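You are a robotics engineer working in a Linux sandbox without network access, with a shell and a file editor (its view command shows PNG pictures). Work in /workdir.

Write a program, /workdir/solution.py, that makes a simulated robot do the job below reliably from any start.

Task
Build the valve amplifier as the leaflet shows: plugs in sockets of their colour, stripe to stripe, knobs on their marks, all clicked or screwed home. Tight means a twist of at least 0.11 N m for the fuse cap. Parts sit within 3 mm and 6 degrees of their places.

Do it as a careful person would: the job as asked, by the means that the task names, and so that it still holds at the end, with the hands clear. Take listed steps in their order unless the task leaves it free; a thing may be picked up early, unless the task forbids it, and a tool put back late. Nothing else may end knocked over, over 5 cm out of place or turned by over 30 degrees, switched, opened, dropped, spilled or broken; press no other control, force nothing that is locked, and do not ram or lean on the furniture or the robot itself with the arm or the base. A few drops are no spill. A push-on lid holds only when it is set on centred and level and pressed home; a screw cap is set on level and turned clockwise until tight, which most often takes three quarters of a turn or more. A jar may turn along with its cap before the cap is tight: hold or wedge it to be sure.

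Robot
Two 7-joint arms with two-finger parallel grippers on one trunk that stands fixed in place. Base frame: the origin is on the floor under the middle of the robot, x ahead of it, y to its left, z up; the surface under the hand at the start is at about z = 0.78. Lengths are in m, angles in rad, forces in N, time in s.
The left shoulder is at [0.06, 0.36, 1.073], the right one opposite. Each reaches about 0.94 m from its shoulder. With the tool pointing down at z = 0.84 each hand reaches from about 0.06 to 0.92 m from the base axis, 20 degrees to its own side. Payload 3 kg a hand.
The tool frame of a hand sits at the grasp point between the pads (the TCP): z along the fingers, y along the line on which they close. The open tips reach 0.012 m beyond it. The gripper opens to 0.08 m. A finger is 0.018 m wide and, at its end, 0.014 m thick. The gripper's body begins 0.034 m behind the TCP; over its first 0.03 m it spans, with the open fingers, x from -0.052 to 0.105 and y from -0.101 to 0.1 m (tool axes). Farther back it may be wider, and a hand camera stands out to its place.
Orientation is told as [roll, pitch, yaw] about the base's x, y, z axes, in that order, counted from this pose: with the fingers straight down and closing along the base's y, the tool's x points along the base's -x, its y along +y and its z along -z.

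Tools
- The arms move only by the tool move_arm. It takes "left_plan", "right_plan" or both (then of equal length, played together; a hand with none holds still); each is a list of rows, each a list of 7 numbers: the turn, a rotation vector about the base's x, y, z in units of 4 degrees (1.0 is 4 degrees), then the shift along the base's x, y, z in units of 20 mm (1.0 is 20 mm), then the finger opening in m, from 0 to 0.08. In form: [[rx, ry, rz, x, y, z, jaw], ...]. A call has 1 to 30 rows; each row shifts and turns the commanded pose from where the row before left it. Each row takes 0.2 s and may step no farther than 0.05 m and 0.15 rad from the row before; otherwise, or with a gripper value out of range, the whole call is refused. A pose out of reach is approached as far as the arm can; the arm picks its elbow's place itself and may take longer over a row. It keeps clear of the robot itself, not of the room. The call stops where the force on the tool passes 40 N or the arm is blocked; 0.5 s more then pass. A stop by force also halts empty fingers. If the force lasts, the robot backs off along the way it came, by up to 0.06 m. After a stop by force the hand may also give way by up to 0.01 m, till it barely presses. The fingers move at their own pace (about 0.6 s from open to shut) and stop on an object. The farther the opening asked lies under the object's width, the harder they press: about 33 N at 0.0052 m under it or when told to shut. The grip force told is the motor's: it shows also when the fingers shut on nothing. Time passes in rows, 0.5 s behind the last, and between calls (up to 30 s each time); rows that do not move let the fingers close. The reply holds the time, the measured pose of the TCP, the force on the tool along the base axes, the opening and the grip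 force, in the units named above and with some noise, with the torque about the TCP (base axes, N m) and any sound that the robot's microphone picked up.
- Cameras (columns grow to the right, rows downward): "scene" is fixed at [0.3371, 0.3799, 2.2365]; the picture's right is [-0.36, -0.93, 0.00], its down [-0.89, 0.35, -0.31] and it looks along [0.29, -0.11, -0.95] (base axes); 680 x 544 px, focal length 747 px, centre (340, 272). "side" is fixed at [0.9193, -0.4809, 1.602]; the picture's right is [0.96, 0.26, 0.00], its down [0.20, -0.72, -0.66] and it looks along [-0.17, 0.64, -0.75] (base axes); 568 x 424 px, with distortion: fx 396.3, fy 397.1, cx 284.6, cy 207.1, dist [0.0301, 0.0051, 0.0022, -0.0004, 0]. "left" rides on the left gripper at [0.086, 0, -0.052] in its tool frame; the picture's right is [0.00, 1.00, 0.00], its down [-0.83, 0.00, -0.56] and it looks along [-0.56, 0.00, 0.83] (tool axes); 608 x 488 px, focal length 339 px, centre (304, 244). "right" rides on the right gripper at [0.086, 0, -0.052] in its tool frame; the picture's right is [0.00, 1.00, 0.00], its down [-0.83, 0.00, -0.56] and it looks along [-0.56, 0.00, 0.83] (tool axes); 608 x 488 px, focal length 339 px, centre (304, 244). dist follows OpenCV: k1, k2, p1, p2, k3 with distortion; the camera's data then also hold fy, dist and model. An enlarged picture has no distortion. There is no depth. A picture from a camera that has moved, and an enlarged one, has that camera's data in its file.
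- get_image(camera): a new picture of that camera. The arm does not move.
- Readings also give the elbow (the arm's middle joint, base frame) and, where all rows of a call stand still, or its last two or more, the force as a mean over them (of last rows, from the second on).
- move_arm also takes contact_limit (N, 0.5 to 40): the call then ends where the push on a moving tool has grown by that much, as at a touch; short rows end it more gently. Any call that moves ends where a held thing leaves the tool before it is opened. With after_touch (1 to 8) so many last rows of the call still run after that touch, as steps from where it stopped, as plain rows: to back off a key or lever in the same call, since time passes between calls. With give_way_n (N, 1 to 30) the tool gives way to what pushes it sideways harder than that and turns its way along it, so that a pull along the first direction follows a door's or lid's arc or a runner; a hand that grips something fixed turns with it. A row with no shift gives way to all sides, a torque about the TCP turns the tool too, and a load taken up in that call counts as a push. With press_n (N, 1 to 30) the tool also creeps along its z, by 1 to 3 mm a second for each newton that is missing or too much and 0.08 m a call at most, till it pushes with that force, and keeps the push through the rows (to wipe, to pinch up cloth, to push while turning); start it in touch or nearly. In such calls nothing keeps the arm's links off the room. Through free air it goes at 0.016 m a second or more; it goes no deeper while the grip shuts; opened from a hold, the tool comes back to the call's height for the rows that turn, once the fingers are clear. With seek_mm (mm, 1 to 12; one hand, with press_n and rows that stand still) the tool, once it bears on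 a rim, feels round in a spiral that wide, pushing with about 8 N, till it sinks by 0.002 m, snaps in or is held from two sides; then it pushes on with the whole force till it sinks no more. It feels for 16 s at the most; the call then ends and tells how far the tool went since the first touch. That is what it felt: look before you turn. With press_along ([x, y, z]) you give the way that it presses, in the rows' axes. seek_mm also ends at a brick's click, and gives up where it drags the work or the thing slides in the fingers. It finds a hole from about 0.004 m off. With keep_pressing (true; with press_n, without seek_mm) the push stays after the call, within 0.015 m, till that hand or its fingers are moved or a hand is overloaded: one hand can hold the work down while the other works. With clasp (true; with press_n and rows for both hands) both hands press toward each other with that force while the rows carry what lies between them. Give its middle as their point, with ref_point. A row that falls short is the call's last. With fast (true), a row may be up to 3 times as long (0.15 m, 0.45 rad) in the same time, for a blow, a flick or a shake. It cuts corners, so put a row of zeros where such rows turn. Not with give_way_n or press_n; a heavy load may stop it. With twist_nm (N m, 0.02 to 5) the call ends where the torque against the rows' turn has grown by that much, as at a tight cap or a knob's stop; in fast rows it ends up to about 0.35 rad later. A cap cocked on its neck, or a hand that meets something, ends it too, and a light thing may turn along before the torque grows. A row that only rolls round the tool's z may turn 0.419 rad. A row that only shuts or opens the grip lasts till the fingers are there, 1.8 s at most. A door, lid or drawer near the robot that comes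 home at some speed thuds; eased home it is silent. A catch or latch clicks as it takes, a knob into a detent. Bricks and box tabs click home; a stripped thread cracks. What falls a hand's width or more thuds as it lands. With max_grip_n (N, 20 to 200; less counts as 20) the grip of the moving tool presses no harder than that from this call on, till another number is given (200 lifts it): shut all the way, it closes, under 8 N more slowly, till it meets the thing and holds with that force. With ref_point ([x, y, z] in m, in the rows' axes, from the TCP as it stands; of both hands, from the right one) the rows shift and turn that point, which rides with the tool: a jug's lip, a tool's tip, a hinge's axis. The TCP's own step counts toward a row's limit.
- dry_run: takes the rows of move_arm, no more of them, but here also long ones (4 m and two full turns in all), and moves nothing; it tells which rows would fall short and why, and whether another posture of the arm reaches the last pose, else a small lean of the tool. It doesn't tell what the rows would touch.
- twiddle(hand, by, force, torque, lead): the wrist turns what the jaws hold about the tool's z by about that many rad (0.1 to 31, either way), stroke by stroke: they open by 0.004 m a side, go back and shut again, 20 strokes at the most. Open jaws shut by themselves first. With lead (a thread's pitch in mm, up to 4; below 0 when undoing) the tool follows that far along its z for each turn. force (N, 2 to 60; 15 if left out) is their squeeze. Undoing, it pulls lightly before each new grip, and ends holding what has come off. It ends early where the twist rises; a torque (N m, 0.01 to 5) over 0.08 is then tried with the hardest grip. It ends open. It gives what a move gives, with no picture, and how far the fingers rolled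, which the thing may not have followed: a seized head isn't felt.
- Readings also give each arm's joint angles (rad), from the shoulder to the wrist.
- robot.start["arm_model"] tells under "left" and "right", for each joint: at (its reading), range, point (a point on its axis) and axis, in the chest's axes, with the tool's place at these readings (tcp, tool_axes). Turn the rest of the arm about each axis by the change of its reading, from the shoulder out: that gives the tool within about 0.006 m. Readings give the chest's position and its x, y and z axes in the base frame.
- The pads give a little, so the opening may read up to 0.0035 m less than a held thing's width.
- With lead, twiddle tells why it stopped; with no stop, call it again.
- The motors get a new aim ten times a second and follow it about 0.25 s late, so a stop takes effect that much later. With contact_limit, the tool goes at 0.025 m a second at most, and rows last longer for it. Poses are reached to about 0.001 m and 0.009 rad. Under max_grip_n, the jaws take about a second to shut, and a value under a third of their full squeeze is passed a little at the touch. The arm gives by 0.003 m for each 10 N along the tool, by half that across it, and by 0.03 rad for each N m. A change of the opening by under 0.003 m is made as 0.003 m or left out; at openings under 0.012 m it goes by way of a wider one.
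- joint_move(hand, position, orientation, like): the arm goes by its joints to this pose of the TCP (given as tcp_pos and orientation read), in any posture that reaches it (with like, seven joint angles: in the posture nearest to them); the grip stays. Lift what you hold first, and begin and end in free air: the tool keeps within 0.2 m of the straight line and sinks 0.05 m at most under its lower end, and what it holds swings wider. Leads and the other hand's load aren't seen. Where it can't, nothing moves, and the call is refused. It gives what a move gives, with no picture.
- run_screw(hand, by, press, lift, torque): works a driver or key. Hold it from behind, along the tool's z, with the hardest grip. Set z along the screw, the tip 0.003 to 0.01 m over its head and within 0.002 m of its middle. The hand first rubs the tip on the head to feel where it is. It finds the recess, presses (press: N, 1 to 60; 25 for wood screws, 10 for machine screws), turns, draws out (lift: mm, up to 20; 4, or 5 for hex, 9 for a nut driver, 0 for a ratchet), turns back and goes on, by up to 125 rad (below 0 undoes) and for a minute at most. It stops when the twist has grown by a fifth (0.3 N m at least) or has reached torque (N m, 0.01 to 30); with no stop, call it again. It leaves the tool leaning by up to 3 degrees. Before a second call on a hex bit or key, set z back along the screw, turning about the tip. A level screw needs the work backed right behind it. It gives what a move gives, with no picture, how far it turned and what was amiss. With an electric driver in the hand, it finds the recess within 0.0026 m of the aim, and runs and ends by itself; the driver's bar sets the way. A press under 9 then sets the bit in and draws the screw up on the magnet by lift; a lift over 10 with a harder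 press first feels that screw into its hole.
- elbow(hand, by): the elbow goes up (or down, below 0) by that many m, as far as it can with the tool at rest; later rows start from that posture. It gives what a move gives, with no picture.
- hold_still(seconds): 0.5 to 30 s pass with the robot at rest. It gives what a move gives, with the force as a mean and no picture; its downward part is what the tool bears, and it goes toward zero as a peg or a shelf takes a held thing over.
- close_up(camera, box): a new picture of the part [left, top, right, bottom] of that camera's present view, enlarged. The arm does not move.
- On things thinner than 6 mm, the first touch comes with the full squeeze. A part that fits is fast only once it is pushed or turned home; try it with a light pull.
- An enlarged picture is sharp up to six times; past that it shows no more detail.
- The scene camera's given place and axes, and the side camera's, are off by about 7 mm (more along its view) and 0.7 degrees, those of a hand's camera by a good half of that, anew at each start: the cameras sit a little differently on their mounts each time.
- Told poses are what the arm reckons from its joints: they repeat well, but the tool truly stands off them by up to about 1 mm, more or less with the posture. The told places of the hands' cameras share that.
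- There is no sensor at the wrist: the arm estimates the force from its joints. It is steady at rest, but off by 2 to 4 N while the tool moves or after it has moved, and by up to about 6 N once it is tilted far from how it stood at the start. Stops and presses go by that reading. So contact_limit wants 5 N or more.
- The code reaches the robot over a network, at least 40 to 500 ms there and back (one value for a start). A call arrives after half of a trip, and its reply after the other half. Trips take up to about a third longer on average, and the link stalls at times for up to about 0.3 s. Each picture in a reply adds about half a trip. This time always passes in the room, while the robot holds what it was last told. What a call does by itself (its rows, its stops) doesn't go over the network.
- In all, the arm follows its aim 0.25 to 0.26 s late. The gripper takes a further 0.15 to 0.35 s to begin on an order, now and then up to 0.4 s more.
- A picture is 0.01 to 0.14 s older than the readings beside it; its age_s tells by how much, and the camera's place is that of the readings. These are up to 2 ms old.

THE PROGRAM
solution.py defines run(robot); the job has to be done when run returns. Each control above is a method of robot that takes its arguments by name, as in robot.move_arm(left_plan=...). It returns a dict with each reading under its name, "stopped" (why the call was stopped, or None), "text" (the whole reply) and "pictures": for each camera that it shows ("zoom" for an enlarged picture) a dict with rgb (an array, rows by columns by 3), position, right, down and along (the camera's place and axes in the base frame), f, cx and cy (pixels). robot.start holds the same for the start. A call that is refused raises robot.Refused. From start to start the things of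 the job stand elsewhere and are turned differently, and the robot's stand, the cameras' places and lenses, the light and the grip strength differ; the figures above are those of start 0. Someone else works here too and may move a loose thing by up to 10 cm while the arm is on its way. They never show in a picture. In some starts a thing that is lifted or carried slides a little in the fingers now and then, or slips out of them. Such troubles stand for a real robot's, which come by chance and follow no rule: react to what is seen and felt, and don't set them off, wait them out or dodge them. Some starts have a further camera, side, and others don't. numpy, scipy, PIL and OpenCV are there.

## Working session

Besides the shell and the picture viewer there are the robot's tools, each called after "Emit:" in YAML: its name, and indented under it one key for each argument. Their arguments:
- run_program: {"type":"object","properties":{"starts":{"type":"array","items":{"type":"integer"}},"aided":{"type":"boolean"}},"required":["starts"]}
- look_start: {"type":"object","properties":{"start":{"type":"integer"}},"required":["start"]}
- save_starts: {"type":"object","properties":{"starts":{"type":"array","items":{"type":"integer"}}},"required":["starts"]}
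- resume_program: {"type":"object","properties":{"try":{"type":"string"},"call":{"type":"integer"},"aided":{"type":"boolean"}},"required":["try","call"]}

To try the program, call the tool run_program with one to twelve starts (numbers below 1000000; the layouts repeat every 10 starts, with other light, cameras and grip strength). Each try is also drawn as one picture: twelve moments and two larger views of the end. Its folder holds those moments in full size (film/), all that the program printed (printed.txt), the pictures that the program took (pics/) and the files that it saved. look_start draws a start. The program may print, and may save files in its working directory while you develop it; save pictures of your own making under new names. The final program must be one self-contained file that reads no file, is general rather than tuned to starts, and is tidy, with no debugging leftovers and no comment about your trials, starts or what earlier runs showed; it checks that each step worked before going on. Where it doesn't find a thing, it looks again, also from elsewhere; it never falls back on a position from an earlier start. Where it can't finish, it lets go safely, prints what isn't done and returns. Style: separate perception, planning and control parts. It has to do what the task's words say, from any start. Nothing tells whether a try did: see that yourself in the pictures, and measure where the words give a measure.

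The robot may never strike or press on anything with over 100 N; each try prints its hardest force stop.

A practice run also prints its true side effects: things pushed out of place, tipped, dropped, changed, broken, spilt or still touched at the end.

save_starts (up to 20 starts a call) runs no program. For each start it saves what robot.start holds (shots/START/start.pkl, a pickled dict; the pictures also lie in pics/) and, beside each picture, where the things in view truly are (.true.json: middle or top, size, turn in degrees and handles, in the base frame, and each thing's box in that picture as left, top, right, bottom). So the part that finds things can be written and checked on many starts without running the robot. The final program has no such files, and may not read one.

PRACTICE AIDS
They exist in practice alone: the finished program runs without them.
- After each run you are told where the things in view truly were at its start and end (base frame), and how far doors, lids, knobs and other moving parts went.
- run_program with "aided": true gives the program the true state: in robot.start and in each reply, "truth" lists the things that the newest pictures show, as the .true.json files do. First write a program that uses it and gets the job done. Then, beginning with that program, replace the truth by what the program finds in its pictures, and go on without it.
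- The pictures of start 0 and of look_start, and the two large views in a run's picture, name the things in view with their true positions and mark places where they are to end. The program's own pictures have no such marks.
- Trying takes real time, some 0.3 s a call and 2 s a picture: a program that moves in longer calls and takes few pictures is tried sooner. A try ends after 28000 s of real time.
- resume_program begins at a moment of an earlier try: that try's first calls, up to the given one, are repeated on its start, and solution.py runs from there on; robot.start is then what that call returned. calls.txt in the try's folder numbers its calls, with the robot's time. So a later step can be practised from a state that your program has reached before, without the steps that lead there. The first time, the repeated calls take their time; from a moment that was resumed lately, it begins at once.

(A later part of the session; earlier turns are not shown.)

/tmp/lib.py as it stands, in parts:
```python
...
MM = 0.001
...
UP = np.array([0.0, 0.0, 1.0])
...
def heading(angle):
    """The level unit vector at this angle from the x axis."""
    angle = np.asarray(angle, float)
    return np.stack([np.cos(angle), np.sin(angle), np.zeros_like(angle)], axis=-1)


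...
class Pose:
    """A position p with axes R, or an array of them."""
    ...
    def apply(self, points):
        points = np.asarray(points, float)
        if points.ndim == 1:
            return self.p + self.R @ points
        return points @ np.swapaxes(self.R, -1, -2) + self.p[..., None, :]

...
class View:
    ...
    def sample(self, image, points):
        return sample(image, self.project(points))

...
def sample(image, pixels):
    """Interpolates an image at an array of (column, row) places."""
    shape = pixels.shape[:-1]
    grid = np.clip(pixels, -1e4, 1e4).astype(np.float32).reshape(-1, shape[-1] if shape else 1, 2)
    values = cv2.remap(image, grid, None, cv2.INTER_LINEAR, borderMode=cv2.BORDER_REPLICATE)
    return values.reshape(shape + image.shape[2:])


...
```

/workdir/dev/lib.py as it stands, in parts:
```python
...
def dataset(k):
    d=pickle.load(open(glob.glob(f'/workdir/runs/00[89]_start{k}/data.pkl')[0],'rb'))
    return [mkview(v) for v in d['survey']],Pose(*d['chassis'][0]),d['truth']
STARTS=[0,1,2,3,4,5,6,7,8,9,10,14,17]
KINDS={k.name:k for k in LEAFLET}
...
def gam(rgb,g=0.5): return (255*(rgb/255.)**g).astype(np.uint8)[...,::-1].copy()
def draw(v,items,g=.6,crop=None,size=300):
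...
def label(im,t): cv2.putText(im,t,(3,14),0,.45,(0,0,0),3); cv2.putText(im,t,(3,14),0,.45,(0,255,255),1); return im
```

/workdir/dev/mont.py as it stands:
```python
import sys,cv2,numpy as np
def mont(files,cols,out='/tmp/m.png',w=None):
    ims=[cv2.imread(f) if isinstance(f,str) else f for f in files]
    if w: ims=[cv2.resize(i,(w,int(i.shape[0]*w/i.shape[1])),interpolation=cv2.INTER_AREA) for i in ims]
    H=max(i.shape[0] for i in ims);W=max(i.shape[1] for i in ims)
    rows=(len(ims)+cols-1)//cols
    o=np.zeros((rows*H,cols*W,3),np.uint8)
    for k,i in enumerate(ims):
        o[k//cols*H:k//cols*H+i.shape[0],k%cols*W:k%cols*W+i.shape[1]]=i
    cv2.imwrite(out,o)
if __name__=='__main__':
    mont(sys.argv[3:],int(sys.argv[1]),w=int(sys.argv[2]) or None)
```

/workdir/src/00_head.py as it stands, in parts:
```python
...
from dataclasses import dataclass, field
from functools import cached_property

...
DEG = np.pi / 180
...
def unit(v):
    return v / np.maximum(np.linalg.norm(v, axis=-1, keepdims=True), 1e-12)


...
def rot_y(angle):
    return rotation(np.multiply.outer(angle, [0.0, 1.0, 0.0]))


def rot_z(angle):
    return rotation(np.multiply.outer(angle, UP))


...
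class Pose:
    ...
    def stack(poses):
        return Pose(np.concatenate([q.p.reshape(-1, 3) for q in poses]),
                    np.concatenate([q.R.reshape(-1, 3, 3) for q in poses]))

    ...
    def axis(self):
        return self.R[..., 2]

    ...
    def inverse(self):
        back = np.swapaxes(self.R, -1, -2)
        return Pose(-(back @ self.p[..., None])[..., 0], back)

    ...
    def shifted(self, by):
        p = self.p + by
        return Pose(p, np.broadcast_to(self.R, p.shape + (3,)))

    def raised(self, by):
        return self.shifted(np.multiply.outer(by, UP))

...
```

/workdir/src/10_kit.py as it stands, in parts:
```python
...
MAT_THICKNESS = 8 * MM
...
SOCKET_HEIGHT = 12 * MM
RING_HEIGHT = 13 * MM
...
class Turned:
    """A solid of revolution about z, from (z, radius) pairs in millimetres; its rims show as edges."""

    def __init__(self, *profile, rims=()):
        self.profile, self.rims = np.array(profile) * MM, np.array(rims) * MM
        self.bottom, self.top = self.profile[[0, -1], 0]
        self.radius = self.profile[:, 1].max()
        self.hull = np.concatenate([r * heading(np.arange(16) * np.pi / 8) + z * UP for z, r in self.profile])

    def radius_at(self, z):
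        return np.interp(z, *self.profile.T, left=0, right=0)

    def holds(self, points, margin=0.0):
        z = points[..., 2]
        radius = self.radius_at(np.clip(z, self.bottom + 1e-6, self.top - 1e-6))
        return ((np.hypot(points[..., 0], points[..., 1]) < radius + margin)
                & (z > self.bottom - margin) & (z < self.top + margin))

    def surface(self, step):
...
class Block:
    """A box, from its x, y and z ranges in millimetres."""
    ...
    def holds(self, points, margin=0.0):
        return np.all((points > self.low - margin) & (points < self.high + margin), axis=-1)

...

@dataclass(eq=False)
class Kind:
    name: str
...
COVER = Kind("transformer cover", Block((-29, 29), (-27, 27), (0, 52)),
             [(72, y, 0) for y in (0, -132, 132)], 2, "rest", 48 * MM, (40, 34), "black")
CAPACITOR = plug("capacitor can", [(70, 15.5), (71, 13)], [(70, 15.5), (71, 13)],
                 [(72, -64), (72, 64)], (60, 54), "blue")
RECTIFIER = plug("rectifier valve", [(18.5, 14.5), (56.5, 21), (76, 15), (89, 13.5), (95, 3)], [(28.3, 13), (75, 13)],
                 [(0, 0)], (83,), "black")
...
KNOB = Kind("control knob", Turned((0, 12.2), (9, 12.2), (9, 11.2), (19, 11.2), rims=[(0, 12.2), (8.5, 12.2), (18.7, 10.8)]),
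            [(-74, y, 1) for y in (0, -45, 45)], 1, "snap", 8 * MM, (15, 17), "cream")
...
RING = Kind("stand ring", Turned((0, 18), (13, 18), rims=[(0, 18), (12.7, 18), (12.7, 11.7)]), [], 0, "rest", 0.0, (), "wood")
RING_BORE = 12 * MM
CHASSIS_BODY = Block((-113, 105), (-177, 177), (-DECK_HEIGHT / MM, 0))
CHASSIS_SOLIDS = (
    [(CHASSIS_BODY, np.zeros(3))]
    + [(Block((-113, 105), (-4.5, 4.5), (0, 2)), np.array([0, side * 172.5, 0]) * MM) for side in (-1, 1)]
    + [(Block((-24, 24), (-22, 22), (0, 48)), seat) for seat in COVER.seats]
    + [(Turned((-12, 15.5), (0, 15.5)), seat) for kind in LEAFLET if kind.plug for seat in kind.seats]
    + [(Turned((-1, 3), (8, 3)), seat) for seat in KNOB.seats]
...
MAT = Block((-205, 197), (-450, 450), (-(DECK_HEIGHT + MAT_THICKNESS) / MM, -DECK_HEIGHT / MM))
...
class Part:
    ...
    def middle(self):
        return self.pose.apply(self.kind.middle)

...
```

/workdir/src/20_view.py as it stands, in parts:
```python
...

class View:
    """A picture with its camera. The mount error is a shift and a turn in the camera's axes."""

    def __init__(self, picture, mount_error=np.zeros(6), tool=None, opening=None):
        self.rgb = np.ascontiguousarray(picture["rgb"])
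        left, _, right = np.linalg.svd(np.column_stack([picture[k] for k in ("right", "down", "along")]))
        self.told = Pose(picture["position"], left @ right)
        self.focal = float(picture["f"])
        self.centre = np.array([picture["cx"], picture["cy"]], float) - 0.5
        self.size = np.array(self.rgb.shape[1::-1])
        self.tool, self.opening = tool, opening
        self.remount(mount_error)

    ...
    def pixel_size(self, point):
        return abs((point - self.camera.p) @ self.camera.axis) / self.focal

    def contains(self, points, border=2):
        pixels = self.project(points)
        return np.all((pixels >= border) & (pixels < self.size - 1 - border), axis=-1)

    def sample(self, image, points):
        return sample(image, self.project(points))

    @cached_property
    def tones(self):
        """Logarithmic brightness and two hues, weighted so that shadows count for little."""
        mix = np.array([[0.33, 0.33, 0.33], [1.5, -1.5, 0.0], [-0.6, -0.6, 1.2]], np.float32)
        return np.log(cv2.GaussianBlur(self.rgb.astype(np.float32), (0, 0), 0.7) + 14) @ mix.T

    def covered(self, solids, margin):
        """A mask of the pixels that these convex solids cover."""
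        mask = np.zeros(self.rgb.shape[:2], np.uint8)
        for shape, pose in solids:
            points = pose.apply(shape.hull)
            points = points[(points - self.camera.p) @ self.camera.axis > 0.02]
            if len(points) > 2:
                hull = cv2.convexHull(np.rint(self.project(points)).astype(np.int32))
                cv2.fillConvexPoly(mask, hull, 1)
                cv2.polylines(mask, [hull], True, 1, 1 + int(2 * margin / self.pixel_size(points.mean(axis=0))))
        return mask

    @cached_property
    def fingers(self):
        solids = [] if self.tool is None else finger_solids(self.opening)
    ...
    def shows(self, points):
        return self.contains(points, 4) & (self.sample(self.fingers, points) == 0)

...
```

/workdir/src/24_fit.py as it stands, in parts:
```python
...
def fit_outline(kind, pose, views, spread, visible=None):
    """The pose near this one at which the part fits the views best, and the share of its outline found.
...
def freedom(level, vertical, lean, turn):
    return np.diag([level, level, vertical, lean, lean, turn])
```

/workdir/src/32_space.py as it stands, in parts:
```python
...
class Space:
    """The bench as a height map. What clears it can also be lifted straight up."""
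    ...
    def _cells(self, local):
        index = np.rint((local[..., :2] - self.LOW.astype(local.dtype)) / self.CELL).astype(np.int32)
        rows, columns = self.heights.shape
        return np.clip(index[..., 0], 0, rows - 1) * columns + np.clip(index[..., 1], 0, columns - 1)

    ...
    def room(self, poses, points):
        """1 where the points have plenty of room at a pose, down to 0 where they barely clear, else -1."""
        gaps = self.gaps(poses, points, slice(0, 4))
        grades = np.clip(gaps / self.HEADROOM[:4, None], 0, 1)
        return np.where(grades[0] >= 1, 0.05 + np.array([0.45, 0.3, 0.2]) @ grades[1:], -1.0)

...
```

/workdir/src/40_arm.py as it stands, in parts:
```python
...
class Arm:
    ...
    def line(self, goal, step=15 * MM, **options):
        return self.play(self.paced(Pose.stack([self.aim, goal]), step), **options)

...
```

```bash
cd /workdir/dev && cat > col.py <<'EOF'
from lib import *
lab=pickle.load(open('labels.pkl','rb'))
S={}; rng=np.random.default_rng(0)
def add(n,st,vi,v,P,W):
    P=P[v.shows(P)]
    if len(P): S.setdefault(n,[]).append(np.c_[v.sample(v.b,P)/W,np.full(len(P),st)])
DECK=np.array([(x,y,0) for x in(-100,-35,30) for y in(-110,-36,36,110)])*MM
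for st in STARTS:
    V,ch,T=dataset(st)
    for v in V: v.b=cv2.GaussianBlur(v.rgb.astype(np.float32),(0,0),1.3)
    W=[]
    for vs in (V[:6],V[6:]):
        P=ch.apply(DECK); c=np.concatenate([v.sample(v.b,P[v.shows(P)]) for v in vs]); w=np.median(c/c.mean(1,keepdims=True),0); W.append(w); print(st,w,np.median(c).round(),[int(v.rgb.mean()) for v in vs],np.quantile(vs[2].b,.002).round(1),end=' | ')
    print()
    for vi,v in enumerate(V):
        w=W[vi//6]
        parts=[(KINDS[n],Pose(p,R)) for n,p,R,s,c in lab[st]]
        cm=v.covered([(s,ch@Pose(p)) for s,p in CHASSIS_SOLIDS],4*MM)
        for k,pose in parts:
            if v.sample(cm,pose.apply(k.middle)[None])[0] or v.sample(cm,pose.p[None])[0]: continue
            if k.plug and pose.lean<1: continue
            def seg(a,b,r): return pose.apply(np.c_[rng.uniform(-r,r,(25,2)),rng.uniform(a,b,25)]*MM)
            if k.plug:
                add(k.colour+('R' if k is RECTIFIER else ''),st,vi,v,seg(6,13,6),w)
                if k is not CAPACITOR: add('glass',st,vi,v,seg(30,k.shape.top/MM-15,9),w)
            elif k is COVER: add('black',st,vi,v,seg(10,45,20),w)
            elif k is KNOB: add('cream',st,vi,v,seg(5,16,5),w)
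            elif pose.lean<1: add('rim',st,vi,v,pose.apply(heading(np.arange(25))*.0178+.056*UP),w)
            else: add('lshield',st,vi,v,seg(10,45,12),w)
        m=cm|v.covered([(k.shape,p) for k,p in parts],5*MM)
        rings=[ch@Pose([-.132+.075*i,.24+.075*j,-.046]) for i in range(3) for j in range(3)]
        P=np.concatenate([r.apply(heading(np.arange(6))*.015+.013*UP) for r in rings]); add('ring',st,vi,v,P[v.sample(m,P)==0],w)
        m|=v.covered([(RING.shape,r) for r in rings],3*MM)
        P=ch.apply(np.c_[rng.uniform(-.19,.19,400),rng.uniform(-.44,.44,400),np.full(400,-.046)]); add('mat',st,vi,v,P[v.sample(m,P)==0],w)
        P=ch.apply(np.c_[rng.uniform(-.2,.19,200),rng.uniform(.455,.52,200)*rng.choice([-1,1],200),np.full(200,-.054)]); add('table',st,vi,v,P[v.sample(m,P)==0],w)
        add('deck',st,vi,v,ch.apply(DECK),w)
        if st in(0,10,9): add('jewel',st,vi,v,np.array([.6105,-.0925,.796] if st==9 else [.7203,-.2517,.796])+rng.uniform(-.004,.004,(25,3)),w)
S={k:np.concatenate(v) for k,v in S.items()}; pickle.dump(S,open('cols.pkl','wb'))
ims=[]
for n,c in S.items():
    L=np.log(c[:,:3]+6); a=L[:,0]-L[:,1]; b=L[:,2]-L[:,1]; l=L.mean(1)
    im=np.full((260,520,3),255,np.uint8)
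    for k in range(-2,3): cv2.line(im,(110+60*k,0),(110+60*k,259),(200,200,200) if k else (0,0,0)); cv2.line(im,(0,130+80*k),(259,130+80*k),(200,200,200) if k else (0,0,0)); cv2.line(im,(370+60*k,0),(370+60*k,259),(200,200,200) if k else (0,0,0))
    for k in (2,3,4,5): cv2.line(im,(260,int(259-(k-1.7)*65)),(519,int(259-(k-1.7)*65)),(200,200,200))
    for x,y,z,q in zip(a,b,l,gam(np.clip(c[:,:3],0,255),.8)):
        cv2.circle(im,(int(110+60*x),int(130-80*y)),1,q.tolist(),-1); cv2.circle(im,(int(370+60*x),int(259-(z-1.7)*65)),1,q.tolist(),-1)
    ims.append(label(im,n)); print(n,len(c),*[np.quantile(x,[.05,.25,.5,.75,.95]).round(2) for x in(a,b,l)])
mont(ims,3)
EOF
python3 col.py
```

```text
0 [1.0787 1.0405 0.8821] 95.0 [61, 60, 50, 59, 59, 61] 0.6 | 0 [1.0723 1.0361 0.8909] 96.0 [62, 44, 63, 74, 81, 70] 1.0 | 
1 [1.0236 1.0401 0.9349] 122.0 [76, 83, 60, 65, 77, 65] 0.6 | 1 [1.0341 1.0424 0.9253] 126.0 [81, 62, 74, 93, 98, 83] 1.2 | 
2 [1.0249 1.0336 0.9434] 111.0 [75, 74, 57, 69, 69, 70] 0.8 | 2 [1.0226 1.0302 0.9465] 117.0 [79, 62, 74, 103, 106, 87] 1.7 | 
3 [1.1117 1.0149 0.8761] 112.0 [74, 78, 61, 55, 74, 67] 0.8 | 3 [1.047  1.0044 0.9486] 65.0 [73, 52, 66, 95, 93, 80] 1.2 | 
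4 [1.0972 1.0177 0.8883] 84.0 [55, 52, 52, 49, 54, 56] 0.8 | 4 [1.1178 1.0153 0.868 ] 52.0 [54, 48, 50, 75, 98, 70] 1.0 | 
5 [1.0749 1.0289 0.8952] 97.0 [67, 65, 56, 59, 73, 67] 0.8 | 5 [1.1128 1.0322 0.8527] 69.0 [74, 76, 86, 111, 105, 91] 1.8 | 
6 [1.0727 1.0465 0.8842] 104.0 [69, 72, 68, 68, 73, 66] 0.8 | 6 [1.0864 1.045  0.8623] 68.0 [62, 53, 56, 81, 83, 77] 0.8 | 
7 [1.0723 1.0092 0.9187] 117.0 [81, 75, 66, 71, 74, 74] 0.8 | 7 [1.1007 1.0031 0.8928] 85.0 [73, 60, 79, 106, 108, 85] 1.4 | 
8 [1.0849 1.0275 0.8906] 98.0 [69, 68, 56, 59, 67, 57] 0.8 | 8 [1.0716 1.0348 0.8941] 93.0 [61, 50, 65, 84, 90, 75] 1.4 | 
9 [1.0604 1.0432 0.8969] 107.0 [66, 62, 58, 68, 74, 67] 0.8 | 9 [1.1234 1.0208 0.8574] 100.0 [69, 52, 68, 82, 89, 79] 1.0 | 
10 [1.1675 1.0207 0.8136] 94.0 [67, 65, 52, 62, 67, 66] 0.6 | 10 [1.0837 1.0383 0.8807] 80.0 [49, 43, 58, 76, 66, 70] 0.8 | 
14 [1.0036 1.0331 0.9627] 88.0 [58, 54, 53, 53, 61, 66] 1.0 | 14 [0.9946 1.0494 0.9576] 66.0 [62, 59, 67, 94, 101, 70] 1.6 | 
17 [1.1935 0.987  0.8191] 110.0 [75, 67, 57, 77, 73, 67] 0.8 | 17 [1.123  1.0317 0.8425] 89.0 [80, 62, 86, 116, 121, 96] 1.6 | 
brown 5161 [0.1  0.51 0.79 0.92 1.03] [-0.76 -0.59 -0.4  -0.19 -0.04] [2.46 2.88 3.28 3.71 4.37]
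glass 8320 [-0.04  0.    0.03  0.06  0.11] [-0.18 -0.11 -0.06 -0.01  0.05] [3.46 3.77 3.98 4.21 4.56]
blackR 777 [-0.03  0.04  0.08  0.13  0.2 ] [-0.18 -0.12 -0.09 -0.04  0.02] [2.11 2.38 2.79 3.46 4.21]
red 2474 [0.24 1.16 1.55 1.75 1.87] [-0.42 -0.32 -0.24 -0.13 -0.01] [2.86 3.19 3.54 3.9  4.43]
blue 2276 [-0.71 -0.6  -0.48 -0.32 -0.1 ] [0.29 0.55 0.67 0.72 0.79] [2.72 3.35 3.77 4.12 4.59]
ring 2691 [-0.01  0.19  0.24  0.28  0.34] [-0.55 -0.45 -0.4  -0.35 -0.25] [3.08 3.98 4.56 4.81 5.02]
mat 10812 [-0.33 -0.29 -0.26 -0.24 -0.19] [-0.52 -0.36 -0.3  -0.26 -0.22] [2.48 3.46 3.84 4.1  4.43]
table 6931 [0.14 0.23 0.31 0.34 0.39] [-0.62 -0.48 -0.42 -0.35 -0.21] [3.73 4.23 4.56 4.92 5.17]
deck 672 [-0.02 -0.01  0.    0.01  0.02] [-0.03 -0.01  0.    0.01  0.03] [4.   4.37 4.62 4.78 4.99]
black 2979 [-0.03  0.05  0.09  0.14  0.19] [-0.17 -0.11 -0.07 -0.03  0.02] [2.13 2.51 2.86 3.24 3.81]
rim 1984 [-0.04 -0.    0.03  0.06  0.11] [-0.12 -0.05  0.    0.04  0.11] [4.3  4.6  4.84 5.06 5.26]
cream 3105 [0.03 0.07 0.1  0.13 0.17] [-0.4  -0.3  -0.27 -0.22 -0.15] [4.13 4.72 4.92 5.14 5.35]
jewel 251 [-1.38 -1.29 -1.23 -1.12 -0.78] [-1.25 -1.12 -1.04 -0.95 -0.68] [3.   3.23 3.4  3.62 4.12]
lshield 50 [-0.07  0.04  0.07  0.13  0.17] [-0.18 -0.15 -0.05 -0.    0.13] [4.47 4.61 4.93 5.12 5.53]
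```

View /tmp/m.png

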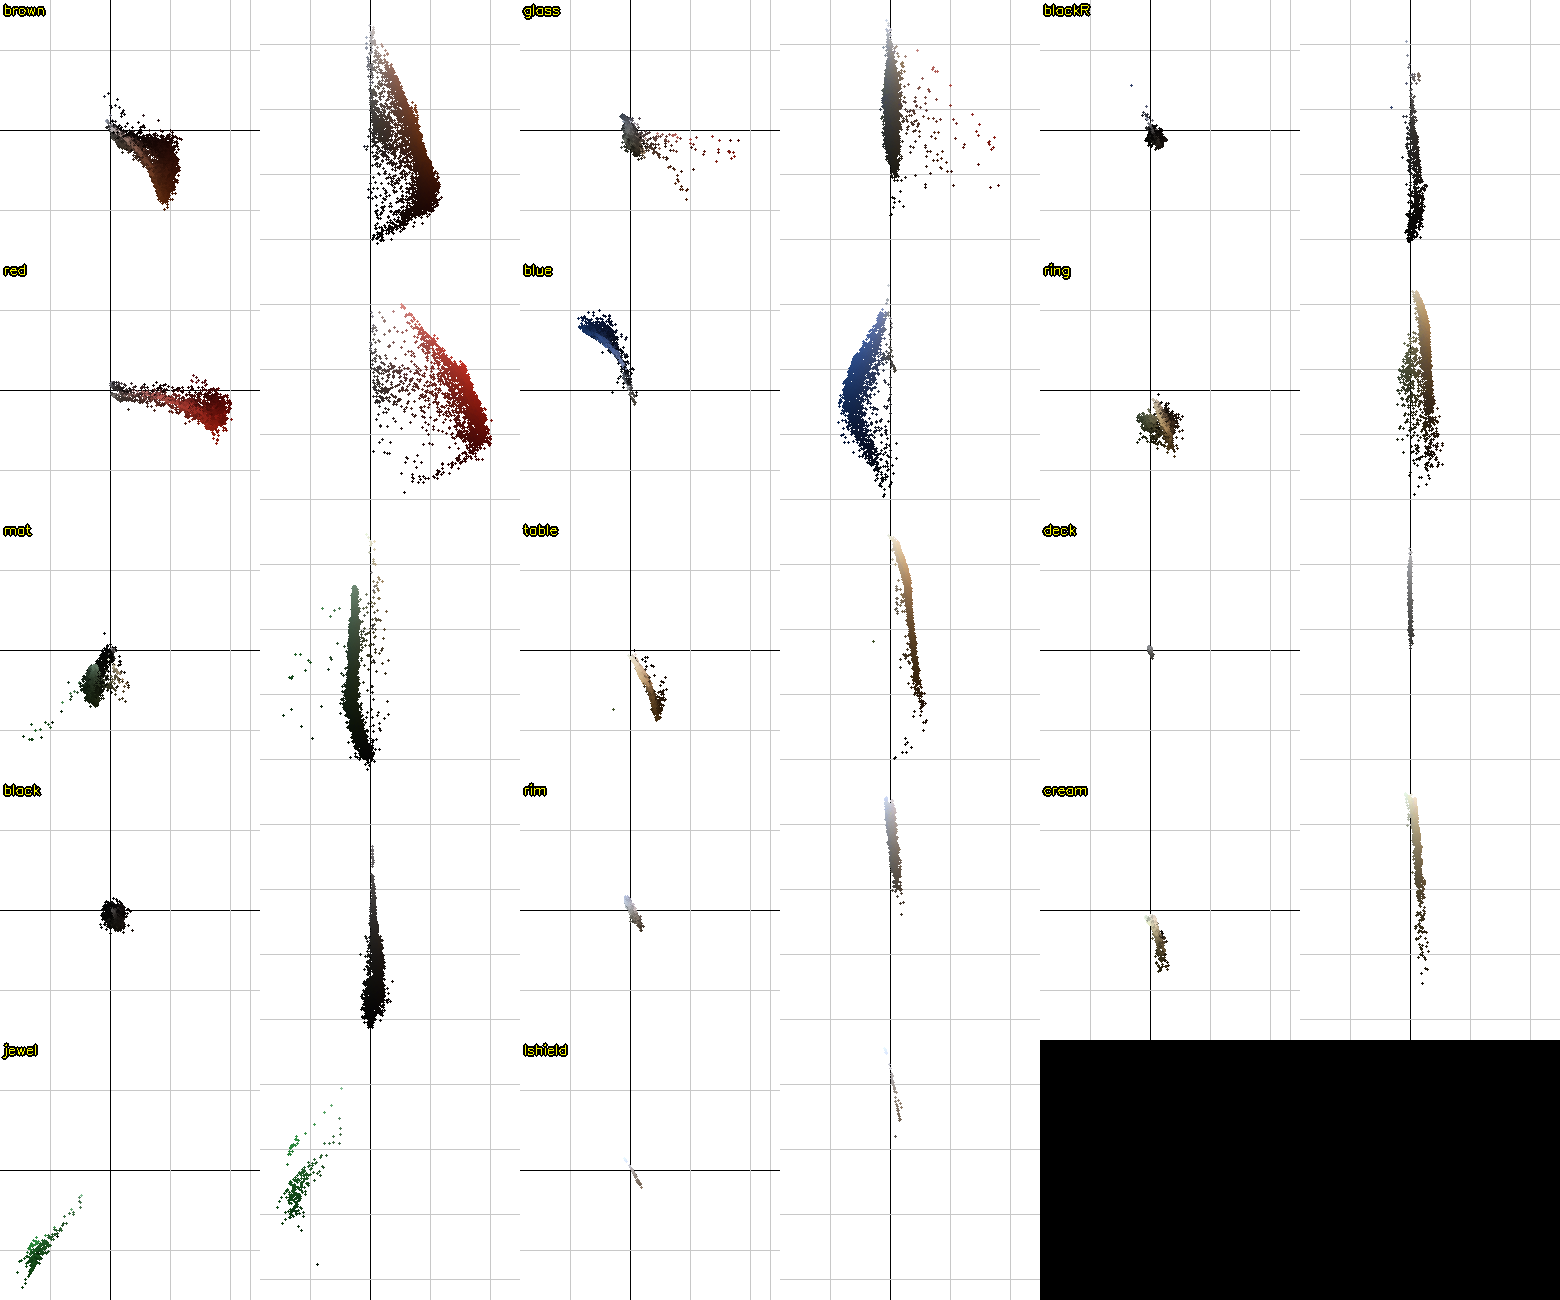

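```bash
cd /workdir/dev && python3 -c "
from lib import *
S=pickle.load(open('cols.pkl','rb'))
for n,c in S.items():
    L=np.log(c[:,:3]+6); l=L.mean(1); a=L[:,0]-L[:,1]; b=L[:,2]-L[:,1]
    o=[]
    for q in (.01,.08,.3,.6,.85,.96):
        m=abs(l-np.quantile(l,q))<.1
        o.append('%s(%.2f,%.2f)'%(np.median(c[m,:3],0).round().astype(int).tolist(),*[1.5*np.median(abs(x[m]-np.median(x[m]))) for x in (a,b)]))
    print(n,*o)
"
```

```text
brown [6, 2, 1](0.16,0.06) [19, 5, 2](0.12,0.08) [37, 10, 4](0.08,0.10) [60, 24, 10](0.09,0.16) [78, 42, 29](0.16,0.20) [110, 74, 63](0.11,0.08)
glass [22, 20, 16](0.06,0.10) [31, 30, 26](0.04,0.07) [42, 40, 37](0.04,0.06) [54, 52, 49](0.04,0.06) [71, 70, 67](0.04,0.06) [94, 91, 89](0.04,0.06)
blackR [2, 2, 1](0.05,0.07) [3, 3, 2](0.05,0.06) [7, 5, 4](0.06,0.03) [19, 17, 15](0.06,0.07) [35, 33, 30](0.04,0.06) [99, 85, 75](0.01,0.03)
red [21, 2, 2](0.15,0.03) [59, 5, 3](0.15,0.07) [85, 10, 6](0.12,0.08) [111, 21, 14](0.30,0.15) [144, 34, 26](0.22,0.07) [166, 63, 56](0.12,0.03)
blue [3, 4, 9](0.10,0.16) [5, 10, 27](0.11,0.06) [10, 24, 55](0.10,0.05) [22, 41, 87](0.14,0.05) [41, 61, 110](0.13,0.09) [74, 92, 141](0.06,0.07)
ring [12, 7, 3](0.19,0.10) [31, 23, 12](0.08,0.10) [78, 61, 37](0.07,0.10) [143, 110, 71](0.03,0.05) [167, 134, 91](0.03,0.04) [180, 150, 108](0.03,0.06)
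mat [3, 3, 2](0.07,0.09) [8, 13, 6](0.06,0.07) [27, 38, 25](0.03,0.04) [42, 56, 40](0.03,0.03) [57, 75, 57](0.02,0.02) [71, 93, 73](0.02,0.02)
table [36, 21, 7](0.03,0.07) [70, 47, 24](0.02,0.04) [104, 73, 44](0.01,0.03) [140, 102, 66](0.02,0.03) [191, 156, 113](0.03,0.05) [205, 173, 133](0.04,0.06)
deck [43, 42, 41](0.02,0.02) [54, 53, 52](0.01,0.02) [78, 78, 78](0.01,0.01) [102, 102, 102](0.01,0.01) [119, 120, 121](0.01,0.01) [137, 137, 139](0.01,0.01)
black [2, 2, 1](0.04,0.07) [3, 3, 3](0.07,0.06) [9, 8, 6](0.05,0.06) [16, 14, 12](0.04,0.05) [27, 25, 24](0.03,0.04) [43, 40, 40](0.01,0.02)
rim [60, 53, 47](0.03,0.06) [81, 75, 68](0.03,0.04) [104, 98, 96](0.03,0.04) [135, 133, 135](0.03,0.04) [162, 163, 173](0.03,0.04) [176, 179, 192](0.04,0.05)
cream [35, 28, 13](0.05,0.08) [91, 77, 53](0.02,0.03) [138, 122, 90](0.02,0.03) [161, 145, 110](0.02,0.02) [200, 188, 154](0.03,0.04) [222, 214, 184](0.03,0.03)
jewel [5, 35, 6](0.20,0.29) [7, 42, 9](0.06,0.11) [10, 52, 13](0.08,0.06) [15, 62, 18](0.12,0.04) [24, 72, 28](0.08,0.05) [35, 115, 46](0.23,0.12)
lshield [-9223372036854775808, -9223372036854775808, -9223372036854775808](nan,nan) [106, 91, 78](0.02,0.02) [110, 96, 81](0.02,0.01) [152, 145, 143](0.02,0.02) [186, 187, 196](0.01,0.02) [223, 240, 274](0.02,0.01)
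numpy/_core/fromnumeric.py:3860: RuntimeWarning: Mean of empty slice.
  return _methods._mean(a, axis=axis, dtype=dtype,
numpy/_core/_methods.py:136: RuntimeWarning: invalid value encountered in divide
  ret = um.true_divide(
<string>:9: RuntimeWarning: invalid value encountered in cast
numpy/_core/_methods.py:144: RuntimeWarning: invalid value encountered in scalar divide
  ret = ret.dtype.type(ret / rcount)
```

```bash
cd /workdir && python3 - <<'EOF'
s=open('src/10_kit.py').read()
s=s.replace('''    def __init__(self, *profile, rims=()):
        self.profile, self.rims = np.array(profile) * MM, np.array(rims) * MM
''','''    def __init__(self, *profile, rims=(), bore=-np.inf):
        self.profile, self.rims, self.bore = np.array(profile) * MM, np.array(rims) * MM, bore * MM
''')
s=s.replace('''        z = points[..., 2]
        radius = self.radius_at(np.clip(z, self.bottom + 1e-6, self.top - 1e-6))
        return ((np.hypot(points[..., 0], points[..., 1]) < radius + margin)
                & (z > self.bottom - margin) & (z < self.top + margin))
''','''        r, z = np.hypot(points[..., 0], points[..., 1]), points[..., 2]
        radius = self.radius_at(np.clip(z, self.bottom + 1e-6, self.top - 1e-6))
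        return (r < radius + margin) & (r > self.bore - margin) & (z > self.bottom - margin) & (z < self.top + margin)
''')
a=s.index('@dataclass(eq=False)\nclass Kind'); b=s.index('CHASSIS_BODY =')
s=s[:a]+'''def rod(bottom, top, radius, bore=-np.inf):
    return Turned((bottom, radius), (top, radius), bore=bore)


@dataclass(eq=False)
class Kind:
    """A sort of part. Its lengths are given in millimetres."""
    name: str
    shape: object
    looks: list                 # pairs of a material and a solid that shows it from every side
    seats: tuple = ()           # where such parts go, in the chassis frame
    symmetry: int = 0           # ways round that it fits; 0 for any
    fastening: str = "rest"     # "rest", "snap" or "screw"
    lead_in: float = 0          # height over its seat at which it meets its counterpart
    grip_heights: tuple = ()    # where the pads may hold it while it stands
    plug: bool = False

    def __post_init__(self):
        self.seats, self.grip_heights = np.array(self.seats) * MM, np.array(self.grip_heights) * MM
        self.lead_in *= MM
        self.middle = UP * (self.shape.bottom + self.shape.top) / 2
        self.size = np.linalg.norm(self.shape.hull - self.middle, axis=1).max()


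def plug(name, body, rims, looks, places, grip_heights):
    base = [(-11, 2.5), (-9, 4), (0, 4), (0, 15.5), (18.5, 15.5)]
    shape = Turned(*base, *body, rims=[*base[-2:], *rims])
    return Kind(name, shape, looks, [(x, y, SOCKET_HEIGHT / MM) for x, y in places], 1, "snap", 11, grip_heights, True)


COVER = Kind(
    "transformer cover", Block((-29, 29), (-27, 27), (0, 52)), [("black", Block((-26, 26), (-24, 24), (20, 50)))],
    [(72, y, 0) for y in (0, -132, 132)], 2, "rest", 48, (40, 34))
CAPACITOR = plug(
    "capacitor can", [(70, 15.5), (71, 13)], [(70, 15.5), (71, 13)], [("blue", rod(2, 68, 13))],
    [(72, -64), (72, 64)], (60, 54))
RECTIFIER = plug(
    "rectifier valve", [(18.5, 14.5), (56.5, 21), (76, 15), (89, 13.5), (95, 3)], [(28.3, 13), (75, 13)],
    [("black", rod(2, 17, 13)), ("glass", Turned((22, 12), (56, 18), (88, 11)))], [(0, 0)], (83,))
POWER = plug(
    "power valve", [(18.5, 14.5), (85, 14.5), (92.5, 9.5), (95, 3)], [(28.3, 13), (75, 13)],
    [("brown", rod(2, 17, 13)), ("glass", rod(22, 88, 12))], [(0, y) for y in (-135, -72, 72, 135)], (78, 72))
DRIVER = plug(
    "driver valve", [(18.5, 14), (53.5, 14), (60, 10), (63, 3)], [(28, 12.5), (43, 12.5)],
    [("red", rod(2, 17, 13)), ("glass", rod(22, 56, 12))], [(-68, -98), (-68, 98)], (47, 42))
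SHIELD = Kind(
    "valve shield", Turned((0, 19), (56, 19), rims=[(z, r) for z in (0, 56) for r in (16.5, 19)]),
    [("metal", rod(54.5, 57, 19, bore=16.5))], [(-68, -98, 0), (-68, 98, 0)], 0, "rest", 76, (47,))
KNOB = Kind(
    "control knob", Turned((0, 12.2), (9, 12.2), (9, 11.2), (19, 11.2), rims=[(0, 12.2), (8.5, 12.2), (19, 10.8)]),
    [("cream", rod(6, 19, 9.5))], [(-74, y, 1) for y in (0, -45, 45)], 1, "snap", 8, (15, 17))
JEWEL = Kind(
    "pilot jewel", Turned((0, 10.2), (9, 10.2), (13, 9.3), (15.5, 4), rims=[(0, 10.2), (8.7, 10.1), (13, 9.2)]),
    [("green", rod(3, 13, 8))], [(-82, -151, 3)], 0, "snap", 10, (11, 13))
FUSE_CAP = Kind(
    "fuse cap", Turned((0, 12.7), (20, 12.7), rims=[(0, 12.7), (8.7, 12.6), (19.7, 12.4)]),
    [("black", rod(6, 19, 10.5))], [(-82, 151, 4.7)], 0, "screw", 9, (19,))
LEAFLET = (COVER, CAPACITOR, RECTIFIER, POWER, DRIVER, SHIELD, KNOB, JEWEL, FUSE_CAP)

RING = Kind("stand ring", Turned((0, 18), (13, 18), rims=[(0, 18), (12.7, 18), (12.7, 11.7)]),
            [("wood", rod(11, 13, 17, bore=13))])
'''+s[b:]
open('src/10_kit.py','w').write(s)

s=open('src/20_view.py').read()
s=s.replace('''class View:''','''# For each material, how much its hue varies and its usual shades, dark to bright, where the deck is grey.
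MATERIALS = {
    "mat": (0.07, (4, 7, 3), (8, 13, 6), (27, 38, 25), (80, 103, 83)),
    "wood": (0.06, (36, 21, 7), (70, 48, 26), (140, 105, 68), (205, 173, 133)),
    "black": (0.07, (3, 3, 2), (9, 8, 6), (32, 30, 29)),
    "glass": (0.07, (27, 26, 23), (54, 52, 49), (110, 107, 105)),
    "metal": (0.06, (75, 69, 62), (104, 98, 96), (220, 225, 245)),
    "cream": (0.05, (60, 50, 30), (138, 122, 90), (200, 188, 154), (228, 222, 200)),
    "brown": (0.13, (12, 3, 1), (37, 10, 4), (60, 24, 10), (90, 52, 42)),
    "red": (0.15, (30, 3, 2), (85, 10, 6), (144, 34, 26), (180, 75, 68)),
    "blue": (0.13, (4, 6, 16), (10, 24, 55), (41, 61, 110), (85, 102, 150)),
    "green": (0.2, (2, 18, 2), (10, 52, 13), (24, 72, 28), (45, 130, 55))}
SHADE_LOW, SHADE_STEP, SHADE_COUNT = np.array([1.7, -1.6, -1.5]), np.array([0.15, 0.025, 0.03]), (27, 148, 87)


def shade(rgb):
    """Logarithmic brightness, redness and blueness."""
    red, green, blue = np.log(np.moveaxis(rgb, -1, 0) + 6)
    return np.stack([(red + green + blue) / 3, red - green, blue - green], axis=-1)


@cache
def likeness_tables():
    """For each material and shade, from 0 to 255, how likely it is against the likeliest material."""
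    ticks = [low + step * np.arange(count) for low, step, count in zip(SHADE_LOW, SHADE_STEP, SHADE_COUNT)]
    chances = np.zeros((len(MATERIALS), *SHADE_COUNT), np.float32)
    for chance, (variation, *shades) in zip(chances, MATERIALS.values()):
        shades = shade(np.array(shades, float))
        for usual in np.linspace(shades[:-1], shades[1:], 5).reshape(-1, 3):
            hue = variation + 0.03 * max(3.2 - usual[0], 0)
            terms = [((t - u) / w) ** 2 for t, u, w in zip(ticks, usual, (0.35, hue, 1.2 * hue))]
            np.maximum(chance, np.exp(-0.5 * np.minimum(sum(np.ix_(*terms)), 60)), out=chance)
    tables = 255 * (chances / (chances.max(axis=0) + 0.01)) ** 0.7
    return dict(zip(MATERIALS, tables.astype(np.uint8).reshape(len(MATERIALS), -1)))


class View:''')
s=s.replace('''mount_error=np.zeros(6), tool=None''','''mount_error=np.zeros(6), white=np.ones(3), tool=None''')
s=s.replace('self.tool, self.opening = tool, opening','self.white, self.tool, self.opening = white, tool, opening')
s=s.replace('''    def covered(''','''    @cached_property
    def shades(self):
        """Each pixel's place in the tables of likeness."""
        rgb = self.rgb.astype(np.float32)
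        sharp, soft = (cv2.GaussianBlur(rgb, (0, 0), blur) for blur in (0.8, 2.0))
        rgb = np.where(soft.max(axis=2, keepdims=True) < 25, soft, sharp) / self.white.astype(np.float32)
        index = np.rint((shade(rgb) - SHADE_LOW) / SHADE_STEP).astype(np.int32)
        return np.ravel_multi_index(np.moveaxis(index, 2, 0), SHADE_COUNT, mode="clip").astype(np.int32)

    def likeness(self, material):
        return likeness_tables()[material][self.shades]

    def covered(''')
open('src/20_view.py','w').write(s)
s=open('src/22_chassis.py').read()
s+='''def deck_colour(views, chassis):
    """The colour that the grey deck has in these views, at a mean of 1."""
    points = chassis.apply(np.array([(x, y, 0) for x in (-100, -35, 30) for y in (-110, -36, 36, 110)]) * MM)
    colours = np.concatenate([view.sample(cv2.blur(view.rgb, (5, 5)), points[view.shows(points)]) for view in views])
    return np.median(colours / (colours.mean(axis=1, keepdims=True) + 1e-3), axis=0)


'''
open('src/22_chassis.py','w').write(s)
EOF
sed -i 's/from functools import cached_property/from functools import cache, cached_property/' src/00_head.py
cat > src/26_search.py <<'EOF'
# ---- Searching the bench for parts by their colours ----------------------------------

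LATTICE = np.array([2, 2, 4]) * MM


def looks_of(kind, pose):
    """A lying shield mirrors the ceiling all along; a standing one shows only its rim."""
    return [("metal", rod(3, 53, 14))] if kind is SHIELD and pose.lean > 30 * DEG else kind.looks


def probes(kind, pose):
    """For each of a part's materials, lattice points that should show it and others round them that should not."""
    reach = np.ceil((kind.size + 10 * MM) / LATTICE).astype(int)
    cells = np.stack(np.meshgrid(*[np.arange(-n, n + 1) for n in reach]), axis=-1).reshape(-1, 3)
    points = (cells + np.rint(pose.apply(kind.middle) / LATTICE)) * LATTICE
    points = np.random.default_rng(0).permutation(points)
    local = pose.inverse().apply(points)
    for material, solid in looks_of(kind, pose):
        inside = points[solid.holds(local)]
        level = abs(points[:, 2] - pose.apply(UP * (solid.bottom + solid.top) / 2)[2]) < 3 * MM
        around = solid.holds(local[level], 10 * MM) & ~solid.holds(local[level], 5 * MM)
        yield material, inside[:40], points[level][around][:30]


def resting_poses(kind):
    """Ways in which a part may rest, with its middle over the origin, on the mat (z = 0) or the table."""
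    floors = (0.0, -MAT_THICKNESS)
    if kind is RING:
        return [Pose()]
    if kind is COVER:
        return [Pose(z * UP, rot_z(yaw)) for z in floors for yaw in np.arange(0, 180, 10) * DEG]
    standing = [Pose(z * UP) for z in ((RING_HEIGHT,) if kind.plug else floors)]
    yaws = np.arange(0, 360, 10) if kind.plug else np.arange(0, 180, 15) if kind is SHIELD else []
    lying = [Pose((kind.shape.radius + z) * UP, rot_z(yaw * DEG) @ rot_y(np.pi / 2)) @ Pose(-kind.middle)
             for z in floors for yaw in yaws]
    return standing + lying


@cache
def templates(kind):
    return [(pose, list(probes(kind, pose))) for pose in resting_poses(kind)]


class ColourField:
    """How well, by all the views together, each lattice point over the bench shows each material."""

    LOW, HIGH = np.array([-0.30, -0.68]), np.array([0.28, 0.68])

    def __init__(self, views, chassis, known):
        self.frame = chassis.raised(MAT.top)
        self.shape = np.rint((self.HIGH - self.LOW) / LATTICE[:2]).astype(int)
        self.views = [(view, 1 - (view.fingers | view.covered(known, 1 * MM))) for view in views]
        self.layer, self.coverage = lru_cache(60)(self._layer), cache(self._coverage)
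        self.images = lru_cache(3)(lambda material: [view.likeness(material) * free for view, free in self.views])

    def _gather(self, images, level):
        total = np.zeros(self.shape, np.float32)
        corner = self.frame.apply([*self.LOW, level * LATTICE[2]])
        for (view, _), image in zip(self.views, images):
            lens = np.array([[view.focal, 0, view.centre[0]], [0, view.focal, view.centre[1]], [0, 0, 1]])
            plane = np.column_stack([self.frame.R[:, [1, 0]] * LATTICE[0], corner - view.camera.p])
            total += cv2.warpPerspective(image, lens @ view.camera.R.T @ plane, tuple(self.shape[::-1]),
                                         flags=cv2.INTER_LINEAR | cv2.WARP_INVERSE_MAP)
        return total

    def _coverage(self, level):
        return self._gather([255 * free for _, free in self.views], level)

    def _layer(self, material, level):
        return self._gather(self.images(material), level) / (self.coverage(level) + 50)

    def _mean(self, material, points, border):
        total = np.zeros(self.shape - 2 * border, np.float32)
        for i, j, level in np.rint(points / LATTICE).astype(int) + [border, border, 0]:
            total += self.layer(material, level)[i:i + total.shape[0], j:j + total.shape[1]]
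        return total / len(points)

    def candidates(self, kind, count):
        """The poses at which the colours suit this kind of part best."""
        border = int((kind.size + 12 * MM) / LATTICE[0]) + 1
        best = np.zeros(self.shape - 2 * border, np.float32)
        which = np.zeros(best.shape, int)
        for index, (_, groups) in enumerate(templates(kind)):
            score = colour_merit([[self._mean(material, some, border) for some in both] for material, *both in groups])
            which[score > best] = index
            best = np.maximum(best, score)
        peaks = np.argwhere((best == ndimage.maximum_filter(best, 13)) & (best > 0.12))
        return [self.frame @ templates(kind)[which[i, j]][0].shifted([*self.LOW, 0] + LATTICE * [i + border, j + border, 0])
                for i, j in sorted(peaks, key=lambda peak: -best[tuple(peak)])[:count]]


def colour_merit(likenesses):
    """From pairs of the likeness inside and round a part, one pair for each of its materials."""
    contrasts = [np.maximum(inside * (inside - 0.7 * around), 0) for inside, around in likenesses]
    return np.prod(contrasts, axis=0) ** (1 / len(contrasts))


def colour_score(kind, pose, views, visible=None):
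    def likeness(material, points):
        values = [view.sample(view.likeness(material), points)[
            view.shows(points) & (visible(view.camera.p, points) if visible else True)] for view in views]
        return np.concatenate(values).sum() / 255 / (sum(map(len, values)) + 1)

    groups = probes(kind, Pose(R=pose.R))
    return colour_merit([[likeness(material, pose.p + some) for some in both] for material, *both in groups])


def best_views(views, kind, pose, count, visible=None):
    points = pose.apply(kind.shape.hull[::3])

    def worth(view):
        seen = view.shows(points) & (visible(view.camera.p, points) if visible else True)
        return seen.mean() * unit(view.camera.p - pose.p)[2] / (view.pixel_size(pose.p) + 1 * MM)

    return sorted(views, key=worth)[-count:]


def overlap(a, b):
    """Whether two parts claim the same room."""
    def inside(one, other):
        core = one.kind.middle + np.multiply.outer([0.3, 0.7], one.kind.shape.hull - one.kind.middle).reshape(-1, 3)
        return other.kind.shape.holds((other.pose.inverse() @ one.pose).apply(core)).mean()

    if {a.kind.plug, b.kind.plug} == {True, False} and RING in (a.kind, b.kind):
        return False
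    return max(inside(a, b), inside(b, a)) > 0.2


def find_parts(views, chassis, wanted, known, visible=None):
    """The parts that the views show, at most as many of each kind as are wanted; known solids are left out."""
    colours, found = ColourField(views, chassis, known), []
    for kind, count in wanted.items():
        spread = freedom(2 * MM, 0.5 * MM, 0.005, 0.1) if kind is RING else freedom(2.5 * MM, 3.5 * MM, 0.08, 0.08)
        for pose in colours.candidates(kind, count + 4) if count else ():
            some = best_views(views, kind, pose, 4, visible)
            pose, outline = fit_outline(kind, pose, some, spread, visible)
            found.append(Part(kind, pose, np.sqrt(outline * colour_score(kind, pose, some, visible))))
            found[-1].o=outline
    parts = []
    for part in sorted(found, key=lambda part: -part.score * (1 if part.kind.size > 18 * MM else 0.5)):
        enough = sum(other.kind is part.kind for other in parts) == wanted[part.kind]
        if not any(overlap(part, other) for other in parts):
            if part.score > 0.15 and not enough:
                parts.append(part)
            else: part.spare=True
    return parts,found


EOF
cat > dev/t_search.py <<'EOF'
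from lib import *
lab=pickle.load(open('labels.pkl','rb'))
for st in [int(a) for a in sys.argv[1:]] or STARTS:
    V,ch,T=dataset(st)
    for vs in (V[:6],V[6:]):
        w=deck_colour(vs,ch)
        for v in vs: v.white=w
    t=time.time(); sp=Space(ch,[])
    def vis(eye,P):
        eyes,P=sp.frame.apply(eye),sp.frame.apply(P); q=P[:,None]+unit(eyes-P)[:,None]*np.arange(12,180,4)[:,None]*MM
        return np.all(q[...,2]>sp.heights.ravel()[sp._cells(q)],axis=1)
    parts,found=find_parts(V,ch,{**{k:len(k.seats) for k in LEAFLET},RING:9},[(s,ch@Pose(p)) for s,p in CHASSIS_SOLIDS],vis)
    o=[]
    for n,p,R,s,c in lab[st]:
        m=[q for q in parts if q.kind.name==n and np.linalg.norm(q.middle-c)<.0045 and (q.pose.axis@R[:,2]>.99 or q.kind is SHIELD)]
        if not m: print('  MISS',n,c,[(q.middle.round(3),round(q.pose.axis@R[:,2],2),q.kind.name,round(q.score,2)) for q in found if np.linalg.norm(q.middle-c)<.02])
    print(st,'%.0fs'%(time.time()-t),*['%s %d %.2f/%.2f'%(k.name[:3]+k.name[-2:],sum(q.kind is k for q in parts),min([q.score for q in parts if q.kind is k],default=0),max([q.score for q in found if q.kind is k and hasattr(q,'spare')],default=0)) for k in (*LEAFLET,RING)])
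mont([draw(v,[(q.kind,q.pose) for q in parts]) for v in V],3)
EOF
cd dev && python3 t_search.py
```

```text
Traceback (most recent call last):
  File "/workdir/dev/t_search.py", line 12, in <module>
    parts,found=find_parts(V,ch,{**{k:len(k.seats) for k in LEAFLET},RING:9},[(s,ch@Pose(p)) for s,p in CHASSIS_SOLIDS],vis)
                ~~~~~~~~~~^^^^^^^^^^^^^^^^^^^^^^^^^^^^^^^^^^^^^^^^^^^^^^^^^^^^^^^^^^^^^^^^^^^^^^^^^^^^^^^^^^^^^^^^^^^^^^^^^^
  File "/workdir/src/26_search.py", line 131, in find_parts
    colours, found = ColourField(views, chassis, known), []
                     ~~~~~~~~~~~^^^^^^^^^^^^^^^^^^^^^^^
  File "/workdir/src/26_search.py", line 53, in __init__
    self.layer, self.coverage = lru_cache(60)(self._layer), cache(self._coverage)
                                ^^^^^^^^^
NameError: name 'lru_cache' is not defined
```

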